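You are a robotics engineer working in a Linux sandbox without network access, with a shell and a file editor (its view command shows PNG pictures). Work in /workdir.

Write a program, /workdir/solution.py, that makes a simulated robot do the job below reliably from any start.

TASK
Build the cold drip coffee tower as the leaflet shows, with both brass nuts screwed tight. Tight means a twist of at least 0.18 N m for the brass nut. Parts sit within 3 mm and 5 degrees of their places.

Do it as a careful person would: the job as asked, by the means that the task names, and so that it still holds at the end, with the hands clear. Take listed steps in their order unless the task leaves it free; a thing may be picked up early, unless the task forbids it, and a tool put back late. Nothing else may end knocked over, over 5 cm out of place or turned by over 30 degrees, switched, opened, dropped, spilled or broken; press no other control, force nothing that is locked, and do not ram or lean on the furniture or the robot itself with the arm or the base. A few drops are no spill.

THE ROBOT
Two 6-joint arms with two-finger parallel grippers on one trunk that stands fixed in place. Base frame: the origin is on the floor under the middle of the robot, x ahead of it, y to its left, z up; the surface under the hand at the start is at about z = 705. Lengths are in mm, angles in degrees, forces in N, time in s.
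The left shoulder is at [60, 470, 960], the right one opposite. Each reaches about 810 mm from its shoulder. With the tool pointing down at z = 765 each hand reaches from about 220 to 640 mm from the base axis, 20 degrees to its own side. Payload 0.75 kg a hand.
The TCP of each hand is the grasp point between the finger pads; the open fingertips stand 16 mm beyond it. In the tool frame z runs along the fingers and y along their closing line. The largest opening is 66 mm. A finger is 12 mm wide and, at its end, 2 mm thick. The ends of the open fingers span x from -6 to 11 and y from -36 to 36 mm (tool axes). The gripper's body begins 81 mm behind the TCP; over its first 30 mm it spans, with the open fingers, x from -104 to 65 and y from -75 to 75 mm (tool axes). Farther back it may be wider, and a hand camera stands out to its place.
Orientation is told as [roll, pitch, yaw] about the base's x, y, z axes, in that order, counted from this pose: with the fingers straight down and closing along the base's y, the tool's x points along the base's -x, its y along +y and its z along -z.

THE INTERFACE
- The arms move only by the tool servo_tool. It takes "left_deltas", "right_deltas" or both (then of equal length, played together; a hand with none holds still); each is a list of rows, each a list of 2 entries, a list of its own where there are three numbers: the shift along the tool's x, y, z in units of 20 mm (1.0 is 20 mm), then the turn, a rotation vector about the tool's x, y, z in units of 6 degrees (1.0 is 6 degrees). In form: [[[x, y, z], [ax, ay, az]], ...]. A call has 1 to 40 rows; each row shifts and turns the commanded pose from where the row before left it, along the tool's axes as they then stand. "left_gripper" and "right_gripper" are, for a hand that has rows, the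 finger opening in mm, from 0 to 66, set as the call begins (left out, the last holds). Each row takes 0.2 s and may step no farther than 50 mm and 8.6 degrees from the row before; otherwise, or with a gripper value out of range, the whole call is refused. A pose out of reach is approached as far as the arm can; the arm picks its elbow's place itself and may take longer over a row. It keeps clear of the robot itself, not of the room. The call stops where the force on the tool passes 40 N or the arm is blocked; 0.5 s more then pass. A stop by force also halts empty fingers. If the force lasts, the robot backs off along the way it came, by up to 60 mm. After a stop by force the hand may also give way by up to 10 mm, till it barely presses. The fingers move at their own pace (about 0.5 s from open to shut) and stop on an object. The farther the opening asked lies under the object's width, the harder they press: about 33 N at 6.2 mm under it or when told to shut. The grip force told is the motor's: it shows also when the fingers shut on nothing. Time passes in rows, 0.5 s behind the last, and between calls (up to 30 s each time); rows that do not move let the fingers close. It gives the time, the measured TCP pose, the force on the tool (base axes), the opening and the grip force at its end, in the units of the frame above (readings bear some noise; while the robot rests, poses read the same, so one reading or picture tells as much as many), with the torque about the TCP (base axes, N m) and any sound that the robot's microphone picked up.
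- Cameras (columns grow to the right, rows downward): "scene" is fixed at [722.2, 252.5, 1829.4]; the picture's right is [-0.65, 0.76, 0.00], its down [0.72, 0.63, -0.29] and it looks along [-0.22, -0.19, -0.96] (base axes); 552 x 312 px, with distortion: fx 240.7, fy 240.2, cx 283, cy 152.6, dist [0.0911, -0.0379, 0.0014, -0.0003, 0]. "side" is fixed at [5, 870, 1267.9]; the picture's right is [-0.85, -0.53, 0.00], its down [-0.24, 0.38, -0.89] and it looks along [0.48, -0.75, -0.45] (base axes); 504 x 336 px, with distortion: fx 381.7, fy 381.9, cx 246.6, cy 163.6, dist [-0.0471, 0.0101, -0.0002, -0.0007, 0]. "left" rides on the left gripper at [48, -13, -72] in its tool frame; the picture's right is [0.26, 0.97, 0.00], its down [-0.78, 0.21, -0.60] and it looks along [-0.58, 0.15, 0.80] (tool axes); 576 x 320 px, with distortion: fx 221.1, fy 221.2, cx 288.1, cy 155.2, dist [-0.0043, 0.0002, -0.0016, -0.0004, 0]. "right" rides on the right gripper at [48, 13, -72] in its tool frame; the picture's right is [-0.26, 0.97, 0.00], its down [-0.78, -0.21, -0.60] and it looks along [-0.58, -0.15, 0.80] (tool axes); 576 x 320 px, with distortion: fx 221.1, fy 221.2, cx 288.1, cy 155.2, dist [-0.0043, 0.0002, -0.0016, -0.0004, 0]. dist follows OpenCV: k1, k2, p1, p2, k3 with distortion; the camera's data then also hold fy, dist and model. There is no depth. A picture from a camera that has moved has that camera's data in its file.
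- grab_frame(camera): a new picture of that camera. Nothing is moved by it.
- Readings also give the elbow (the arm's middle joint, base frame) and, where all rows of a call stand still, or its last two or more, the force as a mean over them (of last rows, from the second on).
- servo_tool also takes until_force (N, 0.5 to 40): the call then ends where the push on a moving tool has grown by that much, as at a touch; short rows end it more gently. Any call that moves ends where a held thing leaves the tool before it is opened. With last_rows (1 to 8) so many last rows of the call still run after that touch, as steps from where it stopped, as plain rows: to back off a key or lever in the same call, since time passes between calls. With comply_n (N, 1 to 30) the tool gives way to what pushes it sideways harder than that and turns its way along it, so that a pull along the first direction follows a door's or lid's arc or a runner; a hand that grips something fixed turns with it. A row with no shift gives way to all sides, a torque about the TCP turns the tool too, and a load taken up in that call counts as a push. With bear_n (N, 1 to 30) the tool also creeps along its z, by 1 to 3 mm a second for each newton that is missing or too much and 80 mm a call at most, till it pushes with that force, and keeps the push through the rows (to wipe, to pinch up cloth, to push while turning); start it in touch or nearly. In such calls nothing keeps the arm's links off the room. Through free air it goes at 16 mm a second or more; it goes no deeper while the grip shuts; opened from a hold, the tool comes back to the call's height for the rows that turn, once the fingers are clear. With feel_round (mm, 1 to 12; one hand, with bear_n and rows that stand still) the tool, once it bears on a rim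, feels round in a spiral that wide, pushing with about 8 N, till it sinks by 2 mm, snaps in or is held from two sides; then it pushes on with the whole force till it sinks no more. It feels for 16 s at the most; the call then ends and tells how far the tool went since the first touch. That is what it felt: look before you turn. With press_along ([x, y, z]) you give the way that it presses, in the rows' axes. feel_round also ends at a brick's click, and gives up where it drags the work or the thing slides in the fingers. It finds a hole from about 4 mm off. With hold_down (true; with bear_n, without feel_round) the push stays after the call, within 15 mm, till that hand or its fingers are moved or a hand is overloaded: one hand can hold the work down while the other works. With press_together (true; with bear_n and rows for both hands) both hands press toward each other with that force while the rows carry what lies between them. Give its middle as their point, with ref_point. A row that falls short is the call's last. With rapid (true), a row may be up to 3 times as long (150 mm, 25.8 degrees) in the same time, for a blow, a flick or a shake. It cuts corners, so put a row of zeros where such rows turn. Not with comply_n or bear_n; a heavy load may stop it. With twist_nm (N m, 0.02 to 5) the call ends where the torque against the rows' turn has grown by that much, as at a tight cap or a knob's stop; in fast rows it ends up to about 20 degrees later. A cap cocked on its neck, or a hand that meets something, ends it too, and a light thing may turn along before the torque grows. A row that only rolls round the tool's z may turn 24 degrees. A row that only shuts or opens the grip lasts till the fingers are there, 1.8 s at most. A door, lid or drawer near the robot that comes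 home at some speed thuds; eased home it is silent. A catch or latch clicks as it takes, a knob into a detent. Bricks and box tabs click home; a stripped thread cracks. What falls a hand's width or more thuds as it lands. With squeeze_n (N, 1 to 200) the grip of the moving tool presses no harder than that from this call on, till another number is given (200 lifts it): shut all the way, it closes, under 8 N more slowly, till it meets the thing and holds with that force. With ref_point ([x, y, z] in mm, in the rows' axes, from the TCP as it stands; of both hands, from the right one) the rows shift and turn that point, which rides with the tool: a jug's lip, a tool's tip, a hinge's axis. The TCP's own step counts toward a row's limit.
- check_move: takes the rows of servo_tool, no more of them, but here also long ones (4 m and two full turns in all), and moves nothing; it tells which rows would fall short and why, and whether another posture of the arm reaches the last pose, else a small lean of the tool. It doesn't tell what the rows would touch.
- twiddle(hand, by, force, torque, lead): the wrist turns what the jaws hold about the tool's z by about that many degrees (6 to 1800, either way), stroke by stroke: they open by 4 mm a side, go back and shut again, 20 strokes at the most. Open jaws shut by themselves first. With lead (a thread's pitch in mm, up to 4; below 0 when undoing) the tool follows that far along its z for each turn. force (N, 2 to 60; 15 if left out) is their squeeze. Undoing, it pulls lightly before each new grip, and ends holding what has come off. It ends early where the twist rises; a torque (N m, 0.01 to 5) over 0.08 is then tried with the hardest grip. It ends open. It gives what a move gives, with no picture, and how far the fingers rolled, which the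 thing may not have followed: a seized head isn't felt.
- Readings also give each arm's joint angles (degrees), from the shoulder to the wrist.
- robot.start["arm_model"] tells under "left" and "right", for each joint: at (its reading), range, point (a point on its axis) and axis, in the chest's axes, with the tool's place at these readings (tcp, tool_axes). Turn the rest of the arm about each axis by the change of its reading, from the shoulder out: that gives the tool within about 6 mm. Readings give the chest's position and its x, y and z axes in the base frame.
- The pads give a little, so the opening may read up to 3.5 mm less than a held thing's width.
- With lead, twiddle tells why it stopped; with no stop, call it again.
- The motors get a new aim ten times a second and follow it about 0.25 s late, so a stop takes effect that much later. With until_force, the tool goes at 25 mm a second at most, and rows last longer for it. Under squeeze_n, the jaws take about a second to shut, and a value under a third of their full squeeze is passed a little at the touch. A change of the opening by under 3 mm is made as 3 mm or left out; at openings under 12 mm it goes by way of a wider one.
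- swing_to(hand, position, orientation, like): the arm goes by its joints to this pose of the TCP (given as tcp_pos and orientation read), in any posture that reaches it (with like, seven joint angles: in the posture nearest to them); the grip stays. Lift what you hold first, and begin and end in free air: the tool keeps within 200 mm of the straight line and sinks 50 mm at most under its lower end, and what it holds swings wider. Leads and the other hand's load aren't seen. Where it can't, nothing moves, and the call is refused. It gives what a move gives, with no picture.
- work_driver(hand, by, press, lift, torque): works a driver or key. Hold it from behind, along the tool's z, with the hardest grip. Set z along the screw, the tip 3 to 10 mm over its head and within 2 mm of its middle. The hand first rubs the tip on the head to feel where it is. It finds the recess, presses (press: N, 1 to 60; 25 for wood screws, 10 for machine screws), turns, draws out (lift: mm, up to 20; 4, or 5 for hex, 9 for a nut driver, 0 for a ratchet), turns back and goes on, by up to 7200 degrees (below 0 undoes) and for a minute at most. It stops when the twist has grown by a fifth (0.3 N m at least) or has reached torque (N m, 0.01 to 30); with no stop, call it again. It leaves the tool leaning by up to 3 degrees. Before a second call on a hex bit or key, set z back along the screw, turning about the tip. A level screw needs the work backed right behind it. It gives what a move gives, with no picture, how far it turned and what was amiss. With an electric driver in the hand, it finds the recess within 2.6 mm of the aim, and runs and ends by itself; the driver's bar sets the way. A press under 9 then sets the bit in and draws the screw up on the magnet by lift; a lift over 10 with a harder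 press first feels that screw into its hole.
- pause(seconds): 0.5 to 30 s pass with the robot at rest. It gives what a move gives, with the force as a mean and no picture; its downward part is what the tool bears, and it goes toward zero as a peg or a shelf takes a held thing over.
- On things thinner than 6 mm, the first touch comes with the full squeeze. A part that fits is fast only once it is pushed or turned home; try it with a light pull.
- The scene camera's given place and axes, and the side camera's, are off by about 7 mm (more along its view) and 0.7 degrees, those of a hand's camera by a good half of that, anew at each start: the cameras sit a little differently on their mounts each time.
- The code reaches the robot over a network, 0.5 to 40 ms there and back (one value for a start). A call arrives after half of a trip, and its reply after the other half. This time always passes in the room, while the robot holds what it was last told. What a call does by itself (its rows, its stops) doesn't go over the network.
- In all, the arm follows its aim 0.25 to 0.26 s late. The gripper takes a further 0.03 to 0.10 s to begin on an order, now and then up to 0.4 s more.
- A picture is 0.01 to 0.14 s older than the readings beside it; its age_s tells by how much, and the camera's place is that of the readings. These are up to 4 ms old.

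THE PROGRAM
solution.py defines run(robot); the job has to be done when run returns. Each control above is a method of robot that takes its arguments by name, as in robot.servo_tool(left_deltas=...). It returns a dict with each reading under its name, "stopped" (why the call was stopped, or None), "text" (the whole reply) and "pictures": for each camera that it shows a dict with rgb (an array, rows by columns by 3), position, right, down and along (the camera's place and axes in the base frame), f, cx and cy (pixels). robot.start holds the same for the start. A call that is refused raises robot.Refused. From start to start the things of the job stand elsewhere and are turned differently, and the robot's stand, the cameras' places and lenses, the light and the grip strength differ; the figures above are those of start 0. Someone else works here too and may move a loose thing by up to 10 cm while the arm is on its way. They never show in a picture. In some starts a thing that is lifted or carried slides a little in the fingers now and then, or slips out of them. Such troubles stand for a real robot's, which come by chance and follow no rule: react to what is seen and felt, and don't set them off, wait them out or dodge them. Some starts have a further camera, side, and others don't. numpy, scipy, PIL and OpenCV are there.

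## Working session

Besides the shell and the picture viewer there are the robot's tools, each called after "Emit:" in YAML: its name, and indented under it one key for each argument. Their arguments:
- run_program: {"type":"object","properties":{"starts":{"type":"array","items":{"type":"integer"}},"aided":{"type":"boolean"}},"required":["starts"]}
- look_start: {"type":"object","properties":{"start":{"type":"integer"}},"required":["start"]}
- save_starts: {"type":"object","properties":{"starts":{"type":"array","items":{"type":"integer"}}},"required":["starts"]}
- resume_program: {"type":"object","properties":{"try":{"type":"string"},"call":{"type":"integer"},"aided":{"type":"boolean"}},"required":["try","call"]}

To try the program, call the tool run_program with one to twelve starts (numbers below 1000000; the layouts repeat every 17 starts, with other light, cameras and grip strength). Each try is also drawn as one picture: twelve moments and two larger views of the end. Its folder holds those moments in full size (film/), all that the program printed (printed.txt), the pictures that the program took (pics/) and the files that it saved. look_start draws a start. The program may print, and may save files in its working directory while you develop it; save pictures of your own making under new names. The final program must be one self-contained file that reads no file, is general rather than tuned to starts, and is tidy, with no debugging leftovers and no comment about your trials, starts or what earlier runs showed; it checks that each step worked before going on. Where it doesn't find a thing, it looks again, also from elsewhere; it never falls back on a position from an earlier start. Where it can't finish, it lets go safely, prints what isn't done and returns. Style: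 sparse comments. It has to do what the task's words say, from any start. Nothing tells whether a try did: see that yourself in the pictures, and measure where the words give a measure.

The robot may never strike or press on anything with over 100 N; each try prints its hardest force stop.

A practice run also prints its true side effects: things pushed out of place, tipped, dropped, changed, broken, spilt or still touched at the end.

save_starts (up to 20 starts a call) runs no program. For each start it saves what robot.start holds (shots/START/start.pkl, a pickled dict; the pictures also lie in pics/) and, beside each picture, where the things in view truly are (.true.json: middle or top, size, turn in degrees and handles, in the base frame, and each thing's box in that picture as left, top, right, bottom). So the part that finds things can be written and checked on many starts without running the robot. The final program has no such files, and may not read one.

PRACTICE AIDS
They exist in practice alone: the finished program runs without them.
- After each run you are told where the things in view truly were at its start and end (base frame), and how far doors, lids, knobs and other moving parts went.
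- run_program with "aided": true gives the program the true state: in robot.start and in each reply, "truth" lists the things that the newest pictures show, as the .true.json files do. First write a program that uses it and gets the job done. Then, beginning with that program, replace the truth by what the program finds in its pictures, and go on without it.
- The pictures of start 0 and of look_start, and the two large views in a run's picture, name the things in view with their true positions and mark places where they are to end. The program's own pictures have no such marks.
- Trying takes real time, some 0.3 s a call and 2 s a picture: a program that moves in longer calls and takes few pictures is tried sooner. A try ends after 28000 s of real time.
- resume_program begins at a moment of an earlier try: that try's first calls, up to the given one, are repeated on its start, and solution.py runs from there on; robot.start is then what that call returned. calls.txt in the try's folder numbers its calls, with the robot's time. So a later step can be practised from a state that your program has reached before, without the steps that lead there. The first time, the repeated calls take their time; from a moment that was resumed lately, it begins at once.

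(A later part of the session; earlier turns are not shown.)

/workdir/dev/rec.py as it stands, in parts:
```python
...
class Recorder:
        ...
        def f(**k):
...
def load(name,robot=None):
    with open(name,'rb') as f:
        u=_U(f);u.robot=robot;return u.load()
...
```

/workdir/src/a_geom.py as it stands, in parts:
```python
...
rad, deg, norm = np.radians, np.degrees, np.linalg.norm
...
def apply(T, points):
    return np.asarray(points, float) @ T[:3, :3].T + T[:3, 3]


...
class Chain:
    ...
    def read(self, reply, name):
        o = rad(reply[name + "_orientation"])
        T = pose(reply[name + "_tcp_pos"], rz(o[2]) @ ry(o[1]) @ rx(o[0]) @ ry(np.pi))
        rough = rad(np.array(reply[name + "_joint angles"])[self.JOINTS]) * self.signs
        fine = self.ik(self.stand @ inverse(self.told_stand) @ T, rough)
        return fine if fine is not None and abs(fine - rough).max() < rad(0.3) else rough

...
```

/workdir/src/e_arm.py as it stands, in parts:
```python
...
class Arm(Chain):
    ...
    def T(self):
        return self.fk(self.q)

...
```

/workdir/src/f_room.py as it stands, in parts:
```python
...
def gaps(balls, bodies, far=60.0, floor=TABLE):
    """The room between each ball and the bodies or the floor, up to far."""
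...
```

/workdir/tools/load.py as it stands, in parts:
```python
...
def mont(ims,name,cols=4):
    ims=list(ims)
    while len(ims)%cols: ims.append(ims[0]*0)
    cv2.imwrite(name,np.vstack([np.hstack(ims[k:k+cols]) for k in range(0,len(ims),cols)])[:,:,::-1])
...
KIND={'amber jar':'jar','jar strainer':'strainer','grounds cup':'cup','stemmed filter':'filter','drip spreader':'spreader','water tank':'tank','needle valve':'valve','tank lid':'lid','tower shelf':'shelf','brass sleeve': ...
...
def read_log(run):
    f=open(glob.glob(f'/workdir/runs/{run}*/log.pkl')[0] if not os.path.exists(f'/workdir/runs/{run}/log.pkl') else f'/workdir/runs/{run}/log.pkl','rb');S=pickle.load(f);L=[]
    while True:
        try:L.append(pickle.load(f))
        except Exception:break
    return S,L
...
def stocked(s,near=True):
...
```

View /workdir/v/a.png

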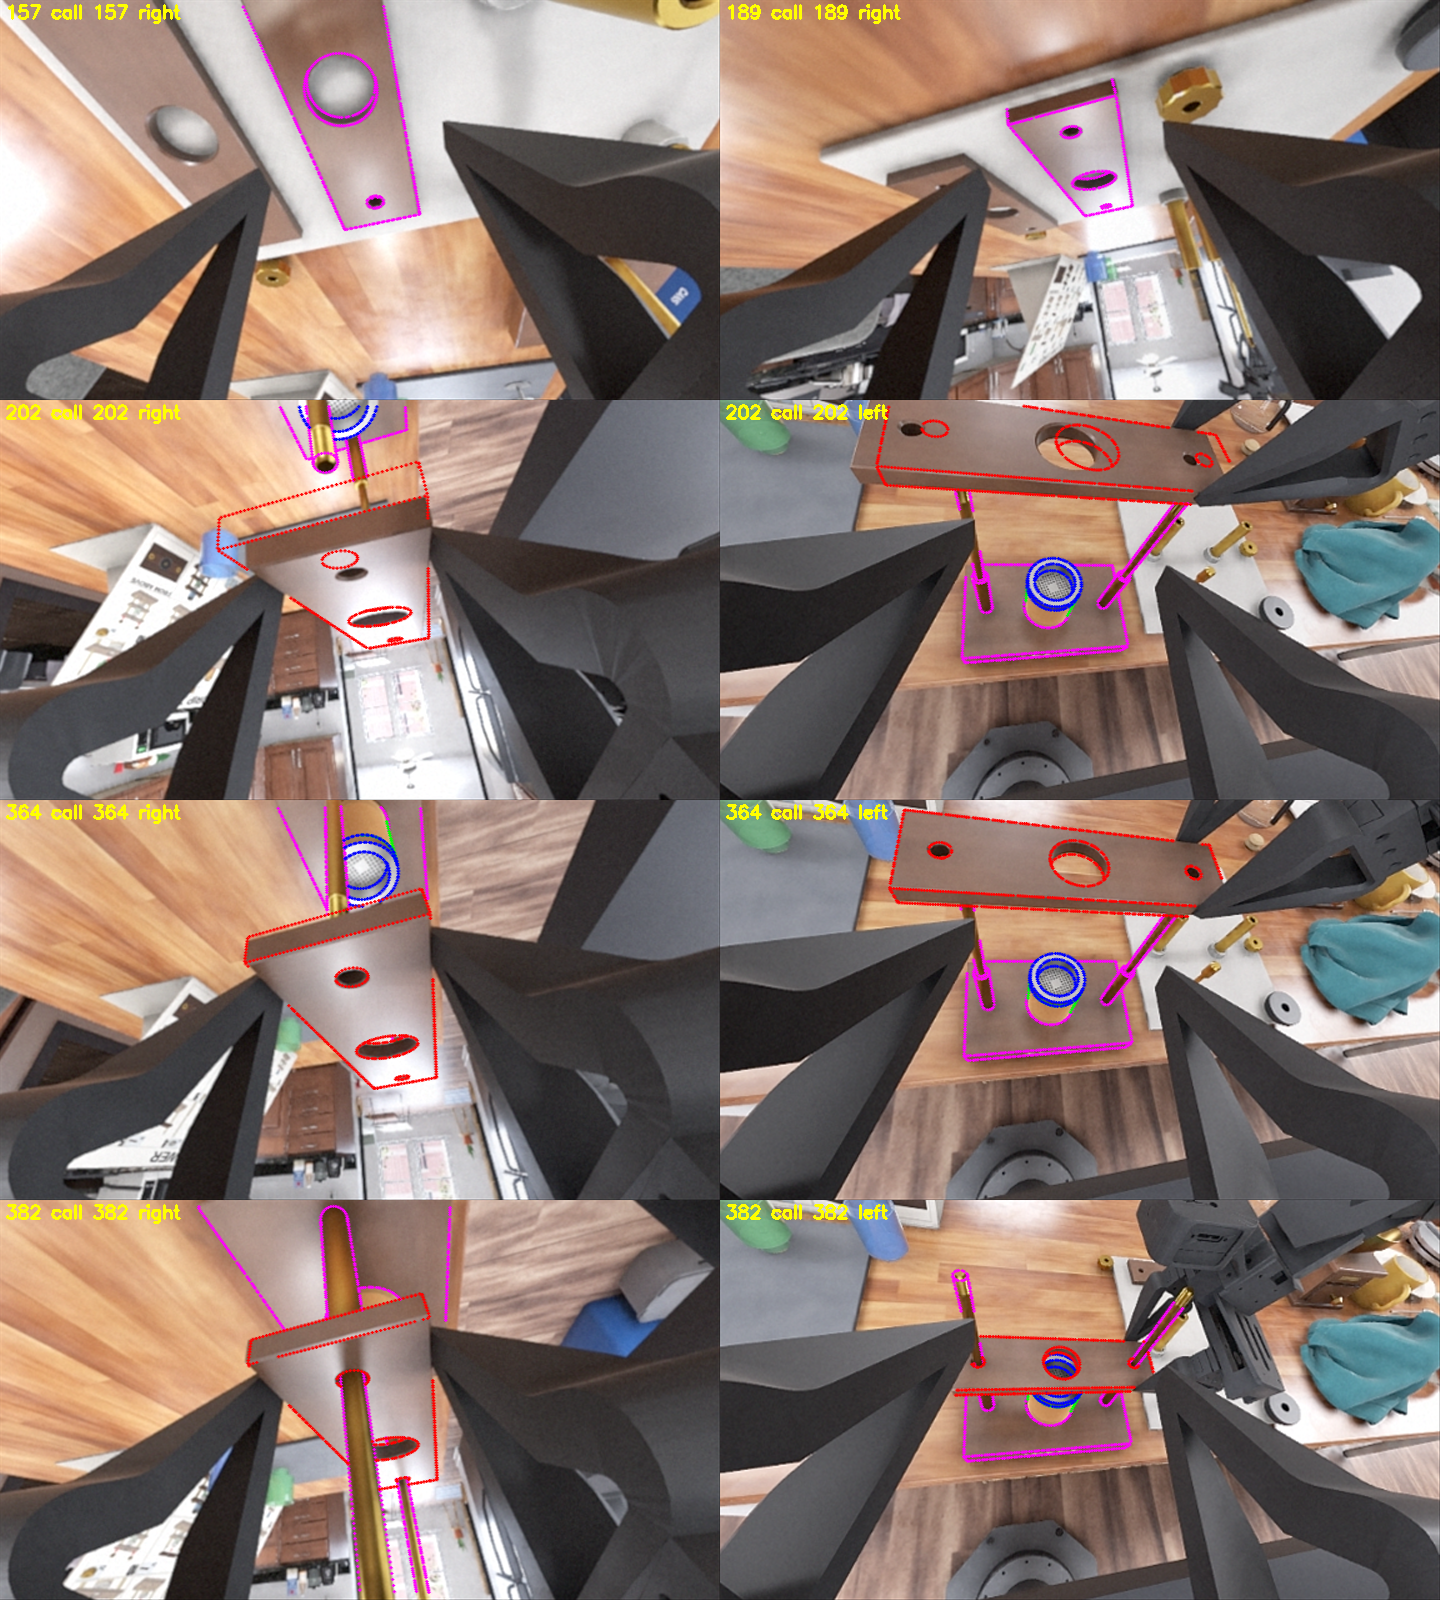

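```bash
cd /workdir && cat > tools/calls.py <<'EOF'
exec(open('/workdir/tools/load.py').read())
S,L=read_log(sys.argv[1]);h=sys.argv[2]
for n,(name,k,r) in enumerate(L,1):
    if int(sys.argv[3])<=n<=int(sys.argv[4]) and not isinstance(r,str) and 'time' in r and (h+'_deltas' in k or k.get('hand')==h):
        print(n,name[:5],len(k.get(h+'_deltas',[])),k.get(h+'_gripper',''),'t',r['time'],np.array(r[h+'_tcp_pos']),np.array(r[h+'_orientation']),'F',np.array(r[h+'_force']),'op',r[h+'_opening'],(r['stopped'] or '')[:60])
EOF
python tools/calls.py 033_start53 right 370 392; sed -n '/checkpoint near/,/checkpoint 3 /p' runs/033_start54/printed.txt | cut -c1-220 | grep -v "sink\|measured" | head -60
```

```text
371 servo 5  t 602.2 [362.1 -91.9 937.3] [ -2.1 -19.9  92.5] F [ 2.4  1.7 10.7] op 53.3 
374 servo 18  t 606.6 [358.9 -93.2 929.7] [ -3.2 -19.1  93.5] F [-4.4 -8.2 -1.4] op 53.3 
377 servo 20  t 611.5 [356.6 -90.6 829.3] [ -2.2 -20.7  94.7] F [-7.3 -7.2 15.4] op 53.3 
380 servo 4  t 613.1 [356.8 -90.6 828.8] [ -2.1 -21.   94.5] F [ -8.6 -11.7  31. ] op 53.3 
383 servo 4  t 614.4 [356.3 -91.7 828.4] [ -1.9 -20.9  94.7] F [-5.  -6.3 -0.3] op 53.3 stopped in row 3 (right hand): the force on the tool passed 
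384 swing 0  t 615.1 [356.1 -92.  828.3] [ -1.8 -20.9  94.5] F [ 1.9  1.3 -2.1] op 53.3 
388 swing 0  t 619.2 [355.8 -92.  828.5] [ -1.7 -20.8  94.4] F [ 1.5  0.  -0.5] op 53.3 
389 servo 4  t 620.5 [355.8 -92.  828.5] [ -1.6 -20.8  94.4] F [ 1.5  1.2 -3.1] op 53.3 
390 servo 18  t 624.6 [ 356.3 -100.7  939. ] [ -0.4 -18.1  92.5] F [  0.9   1.1 -15.7] op 53.3 
== checkpoint near call 143 t 301 cpu 52
 143   jar plan 14.33 left [420.69 262.7  745.24] 0.0 [ 2.34 -1.35 55.09] 35.0
 147     refit jar [ 2.62 -0.76 -1.44] 0.64 207
 149     at grasp [ 0.05  0.12 -0.4 ] 0.0
 150     opening 56.3
 163     off gate [-0.38  0.24  6.05] [0.17 0.   0.  ]
 166     off gate [ 0.43 -0.12 -3.32] [-0.03 -0.17  0.  ]
 166     off seat [ 0.42 -0.1   0.68] [-0.03 -0.17  0.  ]
 170     placed [ 0.61 -0.12  0.5 ] [ 0.17 -0.23  0.  ]
== checkpoint 1 call 173 t 356 cpu 55
 173   strainer plan 11.91 left [381.5  477.64 723.51] 0.0 [-1.91  1.91 23.59] 35.0
 177     refit strainer [-0.1   0.11 -0.45] 0.76 239
 179     at grasp [0.09 0.96 1.39] 0.0
 180     opening 57.1
 192     off gate [0.08 0.15 6.61] [-0.13  0.07 -0.  ]
 195     off gate [ 0.07 -0.24 -6.42] [-0.26  0.03 -0.  ]
 195     off seat [ 0.07 -0.22  0.84] [-0.26  0.03 -0.  ]
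 199     placed [ 0.26 -0.04  0.76] [ 0.11 -0.04  0.  ]
== checkpoint 2 call 202 t 413 cpu 64
 202   shelf plan 10.12 right [ 523.59 -271.85  718.98] 0.0 [22.2   0.   18.23] 5.0
 208     refit shelf [-4.25 -0.3   0.17] 0.22 254
!! TROUBLE call 208 t 432: the shelf is not where it was @ install > lay > fetch > pick
 221   found [('shelf', array([ 495., -231.,  720.]), 0, np.float64(1.83))]
 228   found [('shelf', array([ 495., -231.,  719.]), 0, np.float64(1.95))]
 228     placed [ 148.55 -217.22  -96.04] [0.   0.   7.98]
 228   shelf plan 8.98 right [ 436.11 -272.5   719.32] 0.0 [-72.7    0.    18.09] 35.0
 235   shelf plan 8.55 right [ 494.91 -230.61  718.96] 0.0 [-72.7    0.    18.09] 35.0
 242   shelf plan 8.4 right [ 494.91 -230.61  718.96] 0.0 [77.3   0.   18.09] 35.0
 246     refit shelf [0.16 0.02 1.14] 0.9 123
 248     at grasp [0.57 0.73 0.22] 0.6
 249     opening 53.5
 261     off gate [0.15 0.34 5.15] [-0.08  0.37 -0.45]
 264     off gate [ 0.52 -0.41  5.6 ] [-0.17  0.03 -0.14]
 267     off gate [ 1.42 -0.32 -6.  ] [ 0.06 -0.18  0.15]
 267     off seat [  0.8  -0.7 112. ] [ 0.06 -0.18  0.15]
 270     off seat [-0.81  0.34  2.67] [ 0.12 -0.47 -0.15]
 273     off seat [-0.77  0.42  0.05] [-0.07 -0.48 -0.15]
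 277     placed [-0.93 -0.02  0.11] [ 0.01  0.44 -0.11]
== checkpoint 3 call 280 t 554 cpu 91
```

View /workdir/runs/033_start54/film.png

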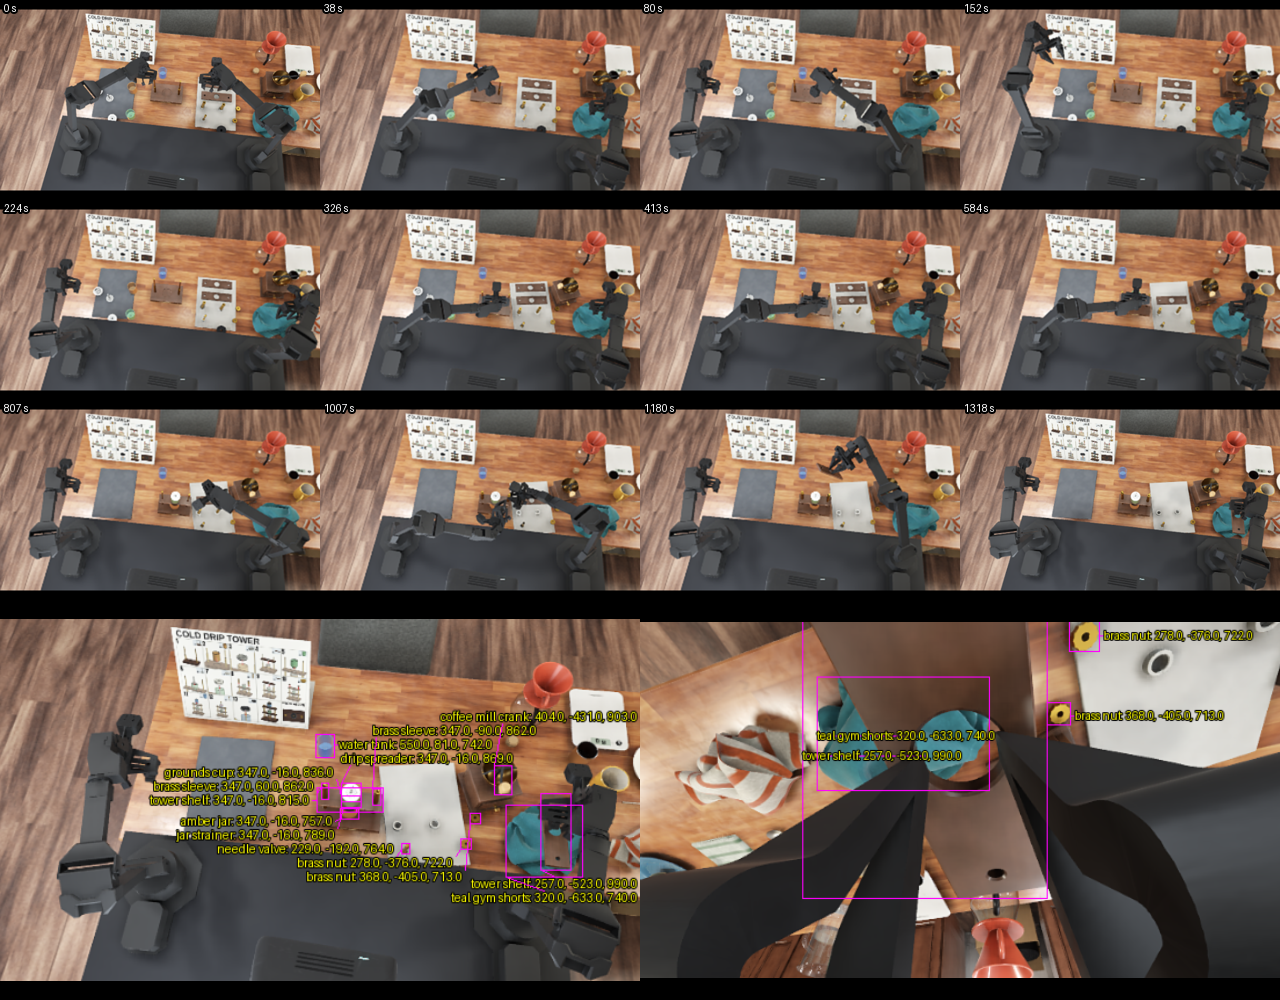

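```bash
cd /workdir && sed -n '1,/checkpoint near/p' runs/033_start54/printed.txt | cut -c1-420; cat > tools/other.py <<'EOF'
exec(open('/workdir/tools/load.py').read())
S,L=read_log(sys.argv[1]);last={}
for n,(name,k,r) in enumerate(L,1):
    if isinstance(r,str):continue
    for t in r.get('truth',[]):
        if t['name'] in KIND and KIND[t['name']]!='board': continue
        c=np.array(t['centre'])
        if t['name'] not in last or norm(last[t['name']]-c)>2.5:
            last[t['name']]=c;print(n,t['name'],c,t.get('size'))
EOF
python tools/other.py 033_start54 | head -40; python tools/calls.py 033_start54 right 60 143 | cut -c1-150
```

```text
  58   seek []
  58   again []
 110   seek [('valve', array([ 561., -786.,  753.]), 26, np.float64(1.07))]
 117   again [('board', array([ 398., -273.,  708.]), 0, np.float64(1.85)), ('board', array([392., 371., 709.]), 0, np.float64(1.78)), ('base', array([421.,  43., 817.]), 0, np.float64(1.79)), ('tank', array([549.,  85., 743.]), 0, np.float64(1.6)), ('cup', array([244., 242., 747.]), 0, np.float64(1.71)), ('jar', array([421., 263., 745.]), 0, np.float64(1.54)), ('lid', array([ 222., -309.,  720.]), 22, np.float64(1.7
== checkpoint stock call 117 t 237 cpu 48
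 117   site [345.   -16.99 705.  ] from [421.17  43.01 705.  ]
 117   rods [(np.float64(12.4), array([79.97, -0.03, 93.08]), array([-0.77,  0.01, -0.64])), (np.float64(10.9), array([-76.52,   5.85,  92.31]), array([ 0.21, -0.82, -0.53]))]
 124     base 0.74 [-0.42 -1.34  0.  ] [-0.01 -0.02 -0.2 ]
 127     opening 13.7
 130     opening 13.7
  SOUND 131 ['heard: thud']
 131     dragged None [345.55 -15.08 705.  ]
 139     base 0.74 [ 2.71  0.62 -0.23] [0.05 0.03 0.31]
== checkpoint near call 143 t 301 cpu 52
1 tower parts board [ 397. -275.  719.] [245.0, 340.0, 29.0]
3 glassware board [395. 368. 709.] [245.0, 340.0, 9.0]
6 teal gym shorts [ 320. -633.  740.] None
6 coffee mill crank [ 540. -687.  903.] None
40 coffee mill [ 540. -620.  788.] [140.0, 140.0, 166.0]
112 coffee mill crank [ 547. -687.  903.] None
112 mug [ 494. -781.  751.] [119.0, 80.0, 92.0]
121 tower parts board [ 372. -235.  719.] [245.0, 340.0, 29.0]
131 tower parts board [ 367. -247.  719.] [245.0, 340.0, 29.0]
142 coffee mill crank [ 437. -381.  903.] None
206 coffee mill [ 473. -437.  788.] [140.0, 140.0, 166.0]
230 coffee mill crank [ 377. -435.  903.] None
230 coffee mill [ 459. -443.  798.] [140.0, 140.0, 166.0]
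231 coffee mill crank [ 387. -438.  903.] None
231 coffee mill [ 464. -441.  794.] [140.0, 140.0, 166.0]
233 coffee mill crank [ 390. -437.  903.] None
235 coffee mill crank [ 402. -433.  903.] None
235 coffee mill [ 469. -440.  788.] [140.0, 140.0, 166.0]
237 coffee mill crank [ 404. -430.  903.] None
560 coffee mill drawer [ 450. -446.  737.] None
86 servo 1 66.0 t 176.7 [ 257.6 -521.4 1010.7] [-0.1 -0.1 -0.2] F [0.  0.2 0.4] op 66.1 
87 servo 15  t 180.2 [ 219.7 -213.   970.1] [-5.   5.3  8.8] F [-2.1 -7.  -2.3] op 66.1 
89 servo 10  t 182.8 [ 412.5 -135.5 1019.6] [ 5.  20.6 -8.7] F [-14.3  -9.2  -5.2] op 66.1 
91 servo 8  t 184.9 [443.1 -53.8 989.9] [  9.6   5.1 -39.5] F [-11.2 -11.7  -2.8] op 66.1 
93 servo 8  t 187.1 [ 421.5 -103.9  989.1] [ 22.3  28.2 -59.5] F [ 8.7  7.2 -0.2] op 66.1 
95 servo 17  t 191.1 [ 436.  -513.1  986.8] [  -0.1   34.8 -170.3] F [ 7.3 -1.8 -0.7] op 66.1 
97 servo 23  t 196.2 [ 449.1 -422.1 1018.7] [23.2 28.7 -8.5] F [-11.7   0.1  -3.3] op 66.1 
99 servo 18  t 200.4 [ 231.4 -214.2  990.8] [-11.   24.7  85.5] F [3.4 9.5 0.5] op 66.1 
101 servo 11  t 203.1 [ 403.6 -115.9  988.8] [ 19.   33.5 150.6] F [ -9.1 -15.1  -4.4] op 66.1 
103 servo 17  t 207.1 [ 469.4 -525.6 1018.9] [10.6  9.5 92. ] F [12.7 -0.1  2.4] op 66.1 
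105 servo 15  t 210.7 [ 447.5 -475.3 1018.4] [  24.5   32.  -176.1] F [8.4 0.9 1.3] op 66.1 
107 servo 12  t 213.6 [ 407.2 -522.5  965.4] [ -9.4  19.3 106.3] F [ 0.4 -0.1  2.8] op 66.1 
109 servo 17  t 217.5 [ 258.4 -559.9  969.4] [20.6 10.  13.3] F [ 6.3 -2.7  0.1] op 66.1 
111 servo 1 66.0 t 224.2 [ 257.8 -559.9  969.4] [20.6 10.  13.2] F [ 5.3 -2.7 -0.4] op 66.1 
112 servo 23  t 229.4 [ 565.  -760.4  931.6] [   9.6    2.9 -141.1] F [-0.1 -0.9  1.6] op 66.1 
114 servo 12  t 232.4 [ 516.9 -782.5  931.6] [ 14.    7.  -70.9] F [ 0.6  0.2 -4. ] op 66.1 
116 servo 19  t 236.8 [ 484.4 -865.5  898.3] [-27.2  32.3 167.9] F [ 2.3 -2.7  2.4] op 66.1 
120 servo 4 40.0 t 251.6 [ 483.8 -865.3  896.6] [-27.7  32.2 167.4] F [-2.8  4.2  1.6] op 40.0 
121 servo 40  t 262.0 [378.8 -48.5 847.7] [ -1.1 -58.   15.4] F [-3.4 -7.2  3.5] op 40.0 
122 servo 3  t 263.1 [378.5 -48.2 824.3] [ -0.1 -58.2  14.5] F [-2.8 -6.8  5.2] op 40.0 
128 servo 4  t 269.9 [406.3 -41.1 804.4] [ -0.8 -58.1  15.2] F [-4.5 -6.7  4.3] op 40.0 
129 servo 4  t 271.2 [417.3 -37.  797.6] [ -0.7 -58.   15.3] F [-4.6 -7.3  3.6] op 40.0 
130 servo 7 0.0 t 273.9 [419.2 -37.2 797.6] [ -0.4 -57.9  15. ] F [-2.6 -3.2  3.2] op 13.7 
131 servo 15  t 277.4 [343.8 -93.5 797.3] [  0.  -58.   15.3] F [  5.1   9.9 -10.2] op 13.7 
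133 servo 2  t 279.2 [343.7 -93.4 797.3] [  0.3 -58.   15. ] F [-1.3  0.5 -0.1] op 13.7 
136 servo 3 40.0 t 283.6 [343.9 -93.3 797.4] [  0.4 -58.1  15.1] F [ 0.1 -0.6 -0.9] op 39.8 
137 servo 6  t 285.3 [ 316.8 -102.5  815.1] [  0.1 -58.1  15.4] F [ 3.   6.3 -7.4] op 39.8 
142 servo 33  t 300.2 [ 259.9 -520.5 1009.3] [-0.1  0.5  0. ] F [ 1.4  1.3 -5. ] op 39.8 
143 swing 0  t 300.9 [ 260.1 -520.9 1009.4] [0.  0.4 0.1] F [ 3.  -1.5  1.4] op 39.8 
```

```bash
cd /workdir && grep -n "again" runs/033_start54/printed.txt | sed 's/np.float64//g;s/array//g' | cut -c1-1500; python tools/other.py 033_start63; rm -f v/*.png; cat > /tmp/t.py <<'EOF'
exec(open('/workdir/tools/load.py').read())
ims=[]
for r in ('033_start54','033_start63','033_start55','033_start53','033_start65','033_start51'):
    c=load(f'/workdir/runs/{r}/ck_stock.pkl');cl=[f for f in c.fixtures if f.kind=='clutter'][0].shape
    t=cl.tops;im=cv2.applyColorMap(np.uint8(np.clip(t*8.,0,255)),cv2.COLORMAP_TURBO)[::-1,::-1,::-1];im=cv2.resize(np.ascontiguousarray(im),None,fx=4,fy=4,interpolation=0)
    px=lambda p:(int(im.shape[1]-(p[1]+800)*.4),int(im.shape[0]-(p[0]-170)*.4))
    for b in c.things: cv2.polylines(im,[cv2.convexHull(np.array([px(p) for p in apply(b.T,b.shape.corners)]))],True,(255,255,255))
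    S,L=read_log(r);seen={}
    for n,(name,k,x) in enumerate(L[:60]):
        for t in x.get('truth',[]):
            if t['name'] not in KIND: seen[t['name']]=t
    for t in seen.values(): cv2.drawMarker(im,px(t['centre']),(255,0,255),0,8);cv2.putText(im,t['name'][-6:],px(t['centre']),0,.35,(255,255,255))
    cv2.putText(im,r,(5,15),0,.5,(255,255,255));ims.append(im)
    if r[-2:]=='54': print([(t['name'],t['centre'],t.get('size')) for t in seen.values()])
mont(ims,'/workdir/v/a.png',2)
EOF
python /tmp/t.py
```

```text
2:  58   again []
4: 117   again [('board', ([ 398., -273.,  708.]), 0, (1.85)), ('board', ([392., 371., 709.]), 0, (1.78)), ('base', ([421.,  43., 817.]), 0, (1.79)), ('tank', ([549.,  85., 743.]), 0, (1.6)), ('cup', ([244., 242., 747.]), 0, (1.71)), ('jar', ([421., 263., 745.]), 0, (1.54)), ('lid', ([ 222., -309.,  720.]), 22, (1.79)), ('spreader', ([218., 354., 721.]), 22, (1.89)), ('strainer', ([381., 478., 724.]), 0, (2.07)), ('filter', ([347., 398., 748.]), 0, (1.84)), ('shelf', ([ 524., -272.,  719.]), 0, (1.94)), ('shelf', ([ 436., -273.,  719.]), 0, (1.9)), ('sleeve', ([ 358., -303.,  756.]), 0, (1.53)), ('sleeve', ([ 358., -188.,  756.]), 0, (1.52)), ('nut', ([ 290., -386.,  722.]), 0, (1.76)), ('nut', ([ 371., -405.,  716.]), 16, (1.54)), ('valve', ([ 273., -198.,  764.]), 0, (1.45))]
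1 glassware board [401. 456. 709.] [245.0, 340.0, 9.0]
2 tower parts board [ 397. -175.  719.] [245.0, 340.0, 29.0]
4 teal gym shorts [ 320. -533.  740.] None
38 coffee mill [ 540. -520.  788.] [140.0, 140.0, 166.0]
38 coffee mill drawer [ 518. -520.  737.] None
39 coffee mill crank [ 540. -587.  903.] None
67 coffee mill [ 540. -537.  800.] [140.0, 140.0, 166.0]
67 coffee mill drawer [ 517. -528.  749.] None
68 coffee mill crank [ 539. -624.  900.] None
69 coffee mill crank [ 532. -591.  903.] None
69 mug [ 494. -681.  751.] [119.0, 80.0, 92.0]
113 coffee mill [ 539. -525.  788.] [140.0, 140.0, 166.0]
113 coffee mill drawer [ 517. -525.  737.] None
156 tower leaflet [716. 462. 838.] [420.0, 193.0, 265.0]
450 coffee pad [ 650. -425.  723.] [39.0, 39.0, 12.0]
[('teal gym shorts', [320.0, -633.0, 740.0], None), ('coffee mill crank', [540.0, -687.0, 903.0], None), ('coffee mill', [540.0, -620.0, 788.0], [140.0, 140.0, 166.0])]
```

View /workdir/v/a.png

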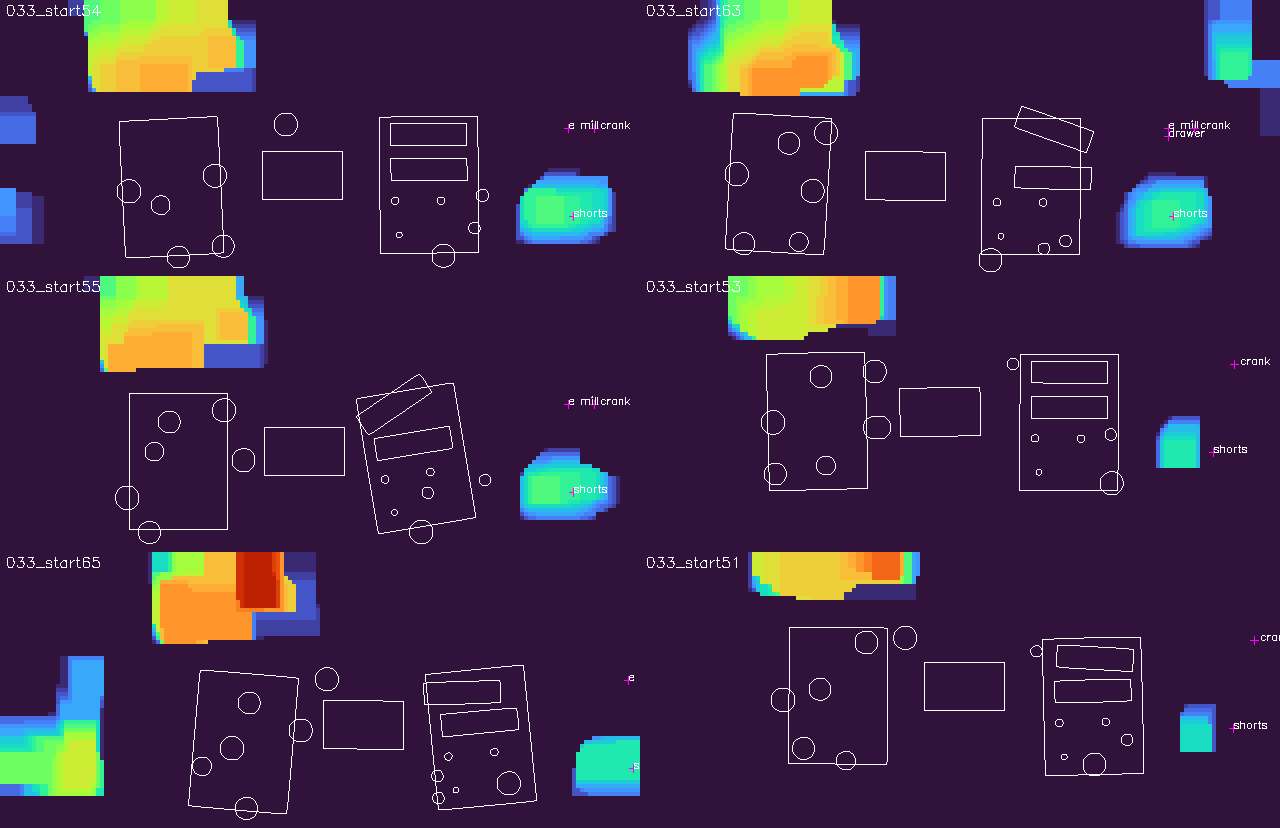

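```bash
cd /workdir && sed -n 1,4p runs/033_start63/printed.txt | sed 's/np.float64//g;s/array//g' | cut -c1-300; python tools/calls.py 033_start63 right 58 72 | cut -c1-120; python tools/calls.py 033_start53 right 186 198 | cut -c1-130; cat > /tmp/t.py <<'EOF'
exec(open('/workdir/tools/load.py').read())
def beyond(bodies,places):
    e=ConvexHull(np.vstack([apply(b.T,b.shape.corners)[:,:2] for b in bodies])).equations
    return (np.asarray(places)[...,:2]@e[:,:2].T+e[:,2]).max(-1)
for s in range(17):
    c=stocked(s,False);base=c.tower[0];B=[b for b in c.things if b.kind in('board','base')];P=[b for b in c.things if b not in B]
    bx,by=np.round((base.T[:2,3]-[22,-10])/50)*50+[22,-10]
    mill=np.array([[bx+118+a,by-660+b] for a in np.linspace(-70,70,8) for b in(-70,70)])
    print(s,(bx,by),'parts beyond',beyond(B,[p.middle for p in P]).max().round(),'mill-boards',beyond(B,mill).min().round(),'mill-all',beyond(c.things,mill).min().round(),'nearest part', min((gaps(np.c_[mill,np.full(len(mill),720),0*mill[:,0]],[p],500,0).min().round(),p.kind) for p in P))
EOF
python /tmp/t.py | sed 's/np.float64//g'
```

```text
  56   seek [('jar', ([528., 334., 745.]), 0, (1.43)), ('sleeve', ([354., -93., 756.]), 0, (1.43)), ('sleeve', ([ 234., -231.,  712.]), 92, (0.99)), ('valve', ([ 532., -664.,  761.]), 19, (0.96))]
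  74   again [('sleeve', ([ 354., -207.,  756.]), 0, (1.44)), ('valve', ([ 269., -102.,  764.]), 0, (1.33))]
 128   seek [('nut', ([ 238., -210.,  722.]), 0, (1.6))]
 128   again [('board', ([400., 454., 709.]), 0, (1.65)), ('board', ([ 394., -177.,  708.]), 0, (1.51)), ('base', ([420., 137., 817.]), 0, (1.64)), ('tank', ([383., 368., 752.]), 0, (1.51)), ('cup', ([502., 428., 747.]), 0, (1.54)), ('jar', ([528., 334., 745.]), 0, (1.43)), ('lid', ([210., -76., 718
58 servo 17  t 139.0 [ 217.1 -187.6  882.1] [-8.9 14.9 39.9] F [-2.8 -6.7  0.3] op 65.9 
60 servo 7  t 141.0 [ 219.8 -240.3  887.6] [ 1.6  2.2 68.9] F [ 2.9  7.9 -1.3] op 65.9 
62 servo 11  t 143.9 [ 259.5 -230.8  885.2] [  6.7   1.2 133.5] F [-6.  -6.2 -0.4] op 65.9 
64 servo 15  t 147.5 [ 267.1 -163.9  871.5] [   4.9  -13.9 -130.4] F [-4.2 -8.4 -0.2] op 65.9 
66 servo 1 66.0 t 148.3 [ 267.1 -163.8  871.5] [   4.9  -13.9 -130.4] F [-4.2 -8.5  0. ] op 65.9 
67 servo 21  t 153.1 [ 533.3 -599.7  930.2] [ 17.5  15.9 170.8] F [ 0.8  3.4 -3.7] op 65.6 
69 servo 15  t 156.7 [ 503.2 -620.6  926. ] [-11.3  17.7  73.6] F [ 8.8 -2.1 -2. ] op 65.9 
71 servo 7  t 158.7 [ 518.4 -679.9  935.5] [ -6.7   4.7 103.3] F [-11.1   6.2  -1.7] op 65.9 
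186 servo 4 66.0 t 365.3 [ 557.9 -236.4  880.5] [  11.1  -17.5 -129.6] F [3.  1.  1.9] op 65.7 
187 servo 40  t 373.9 [ 506.8 -422.6  767.9] [  1.9 -31.2  91.4] F [ 2.3 -0.1  3. ] op 65.7 
188 servo 1  t 374.6 [ 506.7 -422.6  767.8] [  1.9 -31.2  91.4] F [ 2.1 -0.8  2.7] op 65.7 
190 servo 6  t 376.3 [ 513.1 -385.8  735.4] [  1.4 -32.5  91.5] F [-7.8 -1.8 14.4] op 65.4 
191 servo 4  t 377.6 [ 512.2 -377.2  726.1] [  1.5 -32.   92. ] F [-8.9 -5.8 13.5] op 65.1 
192 servo 2  t 378.5 [ 514.6 -380.   739.5] [  1.1 -32.   92.3] F [ 9.1  0.1 -7.5] op 65.7 
193 servo 4  t 379.8 [ 509.8 -368.2  726.1] [  2.4 -32.3  92.1] F [-11.3  -4.7  16.4] op 64.8 
194 servo 3  t 380.9 [ 514.7 -379.5  739.6] [  1.2 -31.9  92.6] F [ 6.4  0.3 -6.5] op 65.7 
195 servo 4  t 382.2 [ 512.9 -370.4  726. ] [  1.3 -31.9  92.3] F [-3.4 -3.8 12.5] op 65.1 
196 servo 8 0.0 t 384.6 [ 513.7 -370.2  725.8] [  1.3 -32.   92.2] F [-8.3 -2.3 12.1] op 53.3 
197 servo 7  t 386.7 [ 516.8 -366.8  771.6] [  1.  -31.5  92.9] F [11.2 -1.1 -7.1] op 53.3 
198 servo 25  t 392.5 [357.8 -77.3 962.2] [ -3.1 -31.   94.9] F [0.7 1.3 2.7] op 53.3 
0 ((522.0), (-10.0)) parts beyond 15.0 mill-boards 147.0 mill-all 147.0 nearest part ((166.0), 'shelf')
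1 ((422.0), (-60.0)) parts beyond 18.0 mill-boards 168.0 mill-all 108.0 nearest part ((109.0), 'shelf')
2 ((522.0), (40.0)) parts beyond -12.0 mill-boards 153.0 mill-all 150.0 nearest part ((181.0), 'shelf')
3 ((422.0), (40.0)) parts beyond 10.0 mill-boards 155.0 mill-all 141.0 nearest part ((160.0), 'nut')
4 ((422.0), (40.0)) parts beyond 39.0 mill-boards 194.0 mill-all 157.0 nearest part ((168.0), 'nut')
5 ((472.0), (-10.0)) parts beyond -2.0 mill-boards 155.0 mill-all 124.0 nearest part ((124.0), 'shelf')
6 ((472.0), (140.0)) parts beyond 67.0 mill-boards 152.0 mill-all 113.0 nearest part ((113.0), 'shelf')
7 ((472.0), (-10.0)) parts beyond 18.0 mill-boards 149.0 mill-all 148.0 nearest part ((176.0), 'shelf')
8 ((472.0), (40.0)) parts beyond 67.0 mill-boards 170.0 mill-all 170.0 nearest part ((198.0), 'shelf')
9 ((572.0), (-10.0)) parts beyond 20.0 mill-boards 144.0 mill-all 123.0 nearest part ((123.0), 'shelf')
10 ((522.0), (90.0)) parts beyond 66.0 mill-boards 152.0 mill-all 118.0 nearest part ((123.0), 'shelf')
11 ((472.0), (90.0)) parts beyond -14.0 mill-boards 148.0 mill-all 124.0 nearest part ((124.0), 'shelf')
12 ((422.0), (140.0)) parts beyond 13.0 mill-boards 149.0 mill-all 114.0 nearest part ((116.0), 'shelf')
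13 ((422.0), (40.0)) parts beyond 9.0 mill-boards 150.0 mill-all 140.0 nearest part ((178.0), 'shelf')
14 ((422.0), (-110.0)) parts beyond -5.0 mill-boards 181.0 mill-all 181.0 nearest part ((208.0), 'shelf')
15 ((472.0), (40.0)) parts beyond 8.0 mill-boards 153.0 mill-all 150.0 nearest part ((152.0), 'shelf')
16 ((472.0), (-10.0)) parts beyond 15.0 mill-boards 152.0 mill-all 139.0 nearest part ((170.0), 'nut')
```

```bash
cd /workdir && ls runs/033_start54/pics | head -5; ls runs/033_start54/pics | wc -l; cat runs/033_start54/pics/$(ls runs/033_start54/pics | grep json | sed -n 9p) | head -c 700; echo; cat tools/tfind.py; python - <<'EOF'
exec(open('/workdir/tools/load.py').read())
S,L=read_log('033_start54')
print([(n,k,list(r)) for n,k,r in L if n=='grab_frame'][0]); print([x for x in L if x[0]=='grab_frame'][0][2]['text'][:300])
EOF
```

```text
000_left.json
000_left.png
000_right.json
000_right.png
000_scene.json
444
{"position": [440.4, 522.9, 1096.8], "right": [0.0401, -0.9885, 0.1456], "down": [-0.9985, -0.0342, 0.0429], "along": [-0.0374, -0.1471, -0.9884], "f": 221.1, "cx": 288.1, "cy": 155.2, "fy": 221.2, "dist": [-0.0043, 0.0002, -0.0016, -0.0004, 0], "model": "radial", "age_s": 0.078}
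exec(open('tools/load.py').read())
KINDS=['board']*2+['base']+[s.kind for s in STACK]
for s in map(int,sys.argv[1:]):
    cell=load(f'ck/cal{s}.pkl');B=load(f'ck/true{s}.pkl');t0=time.time();search.log=[]
    for a in cell.arms:a.wood=wood_tone([v for v in cell.views if v.chain is a])
    F=find(KINDS,cell.views,[]);o=f'{s}: {len(F)} {time.time()-t0:.0f}s';dump(F,f'ck/found{s}.pkl')
    for b,t in zip(B,cell.TR):
        c=[f for f in F if f.kind==b.kind]
        if not c:o+=f' MISSING {b.kind}';continue
        f=min(c,key=lambda f:norm(f.middle-b.middle));e=norm(f.middle-b.middle);dt=deg(f.tilt)-t['tilt']
        if e>2.5 or abs(dt)>3:o+=f" {b.kind}[e{e:.0f} t{t['tilt']}{dt:+.0f} s{f.score:.2f}]"
    print(o,'|',*[f'{l[0][:3]} {min(l[1]+[9]):.2f}/{max(l[2]+[0]):.2f}' for l in search.log],flush=True)
('grab_frame', {'camera': 'left'}, ['stopped', 'text', 'taken', 'truth'])
taken
```

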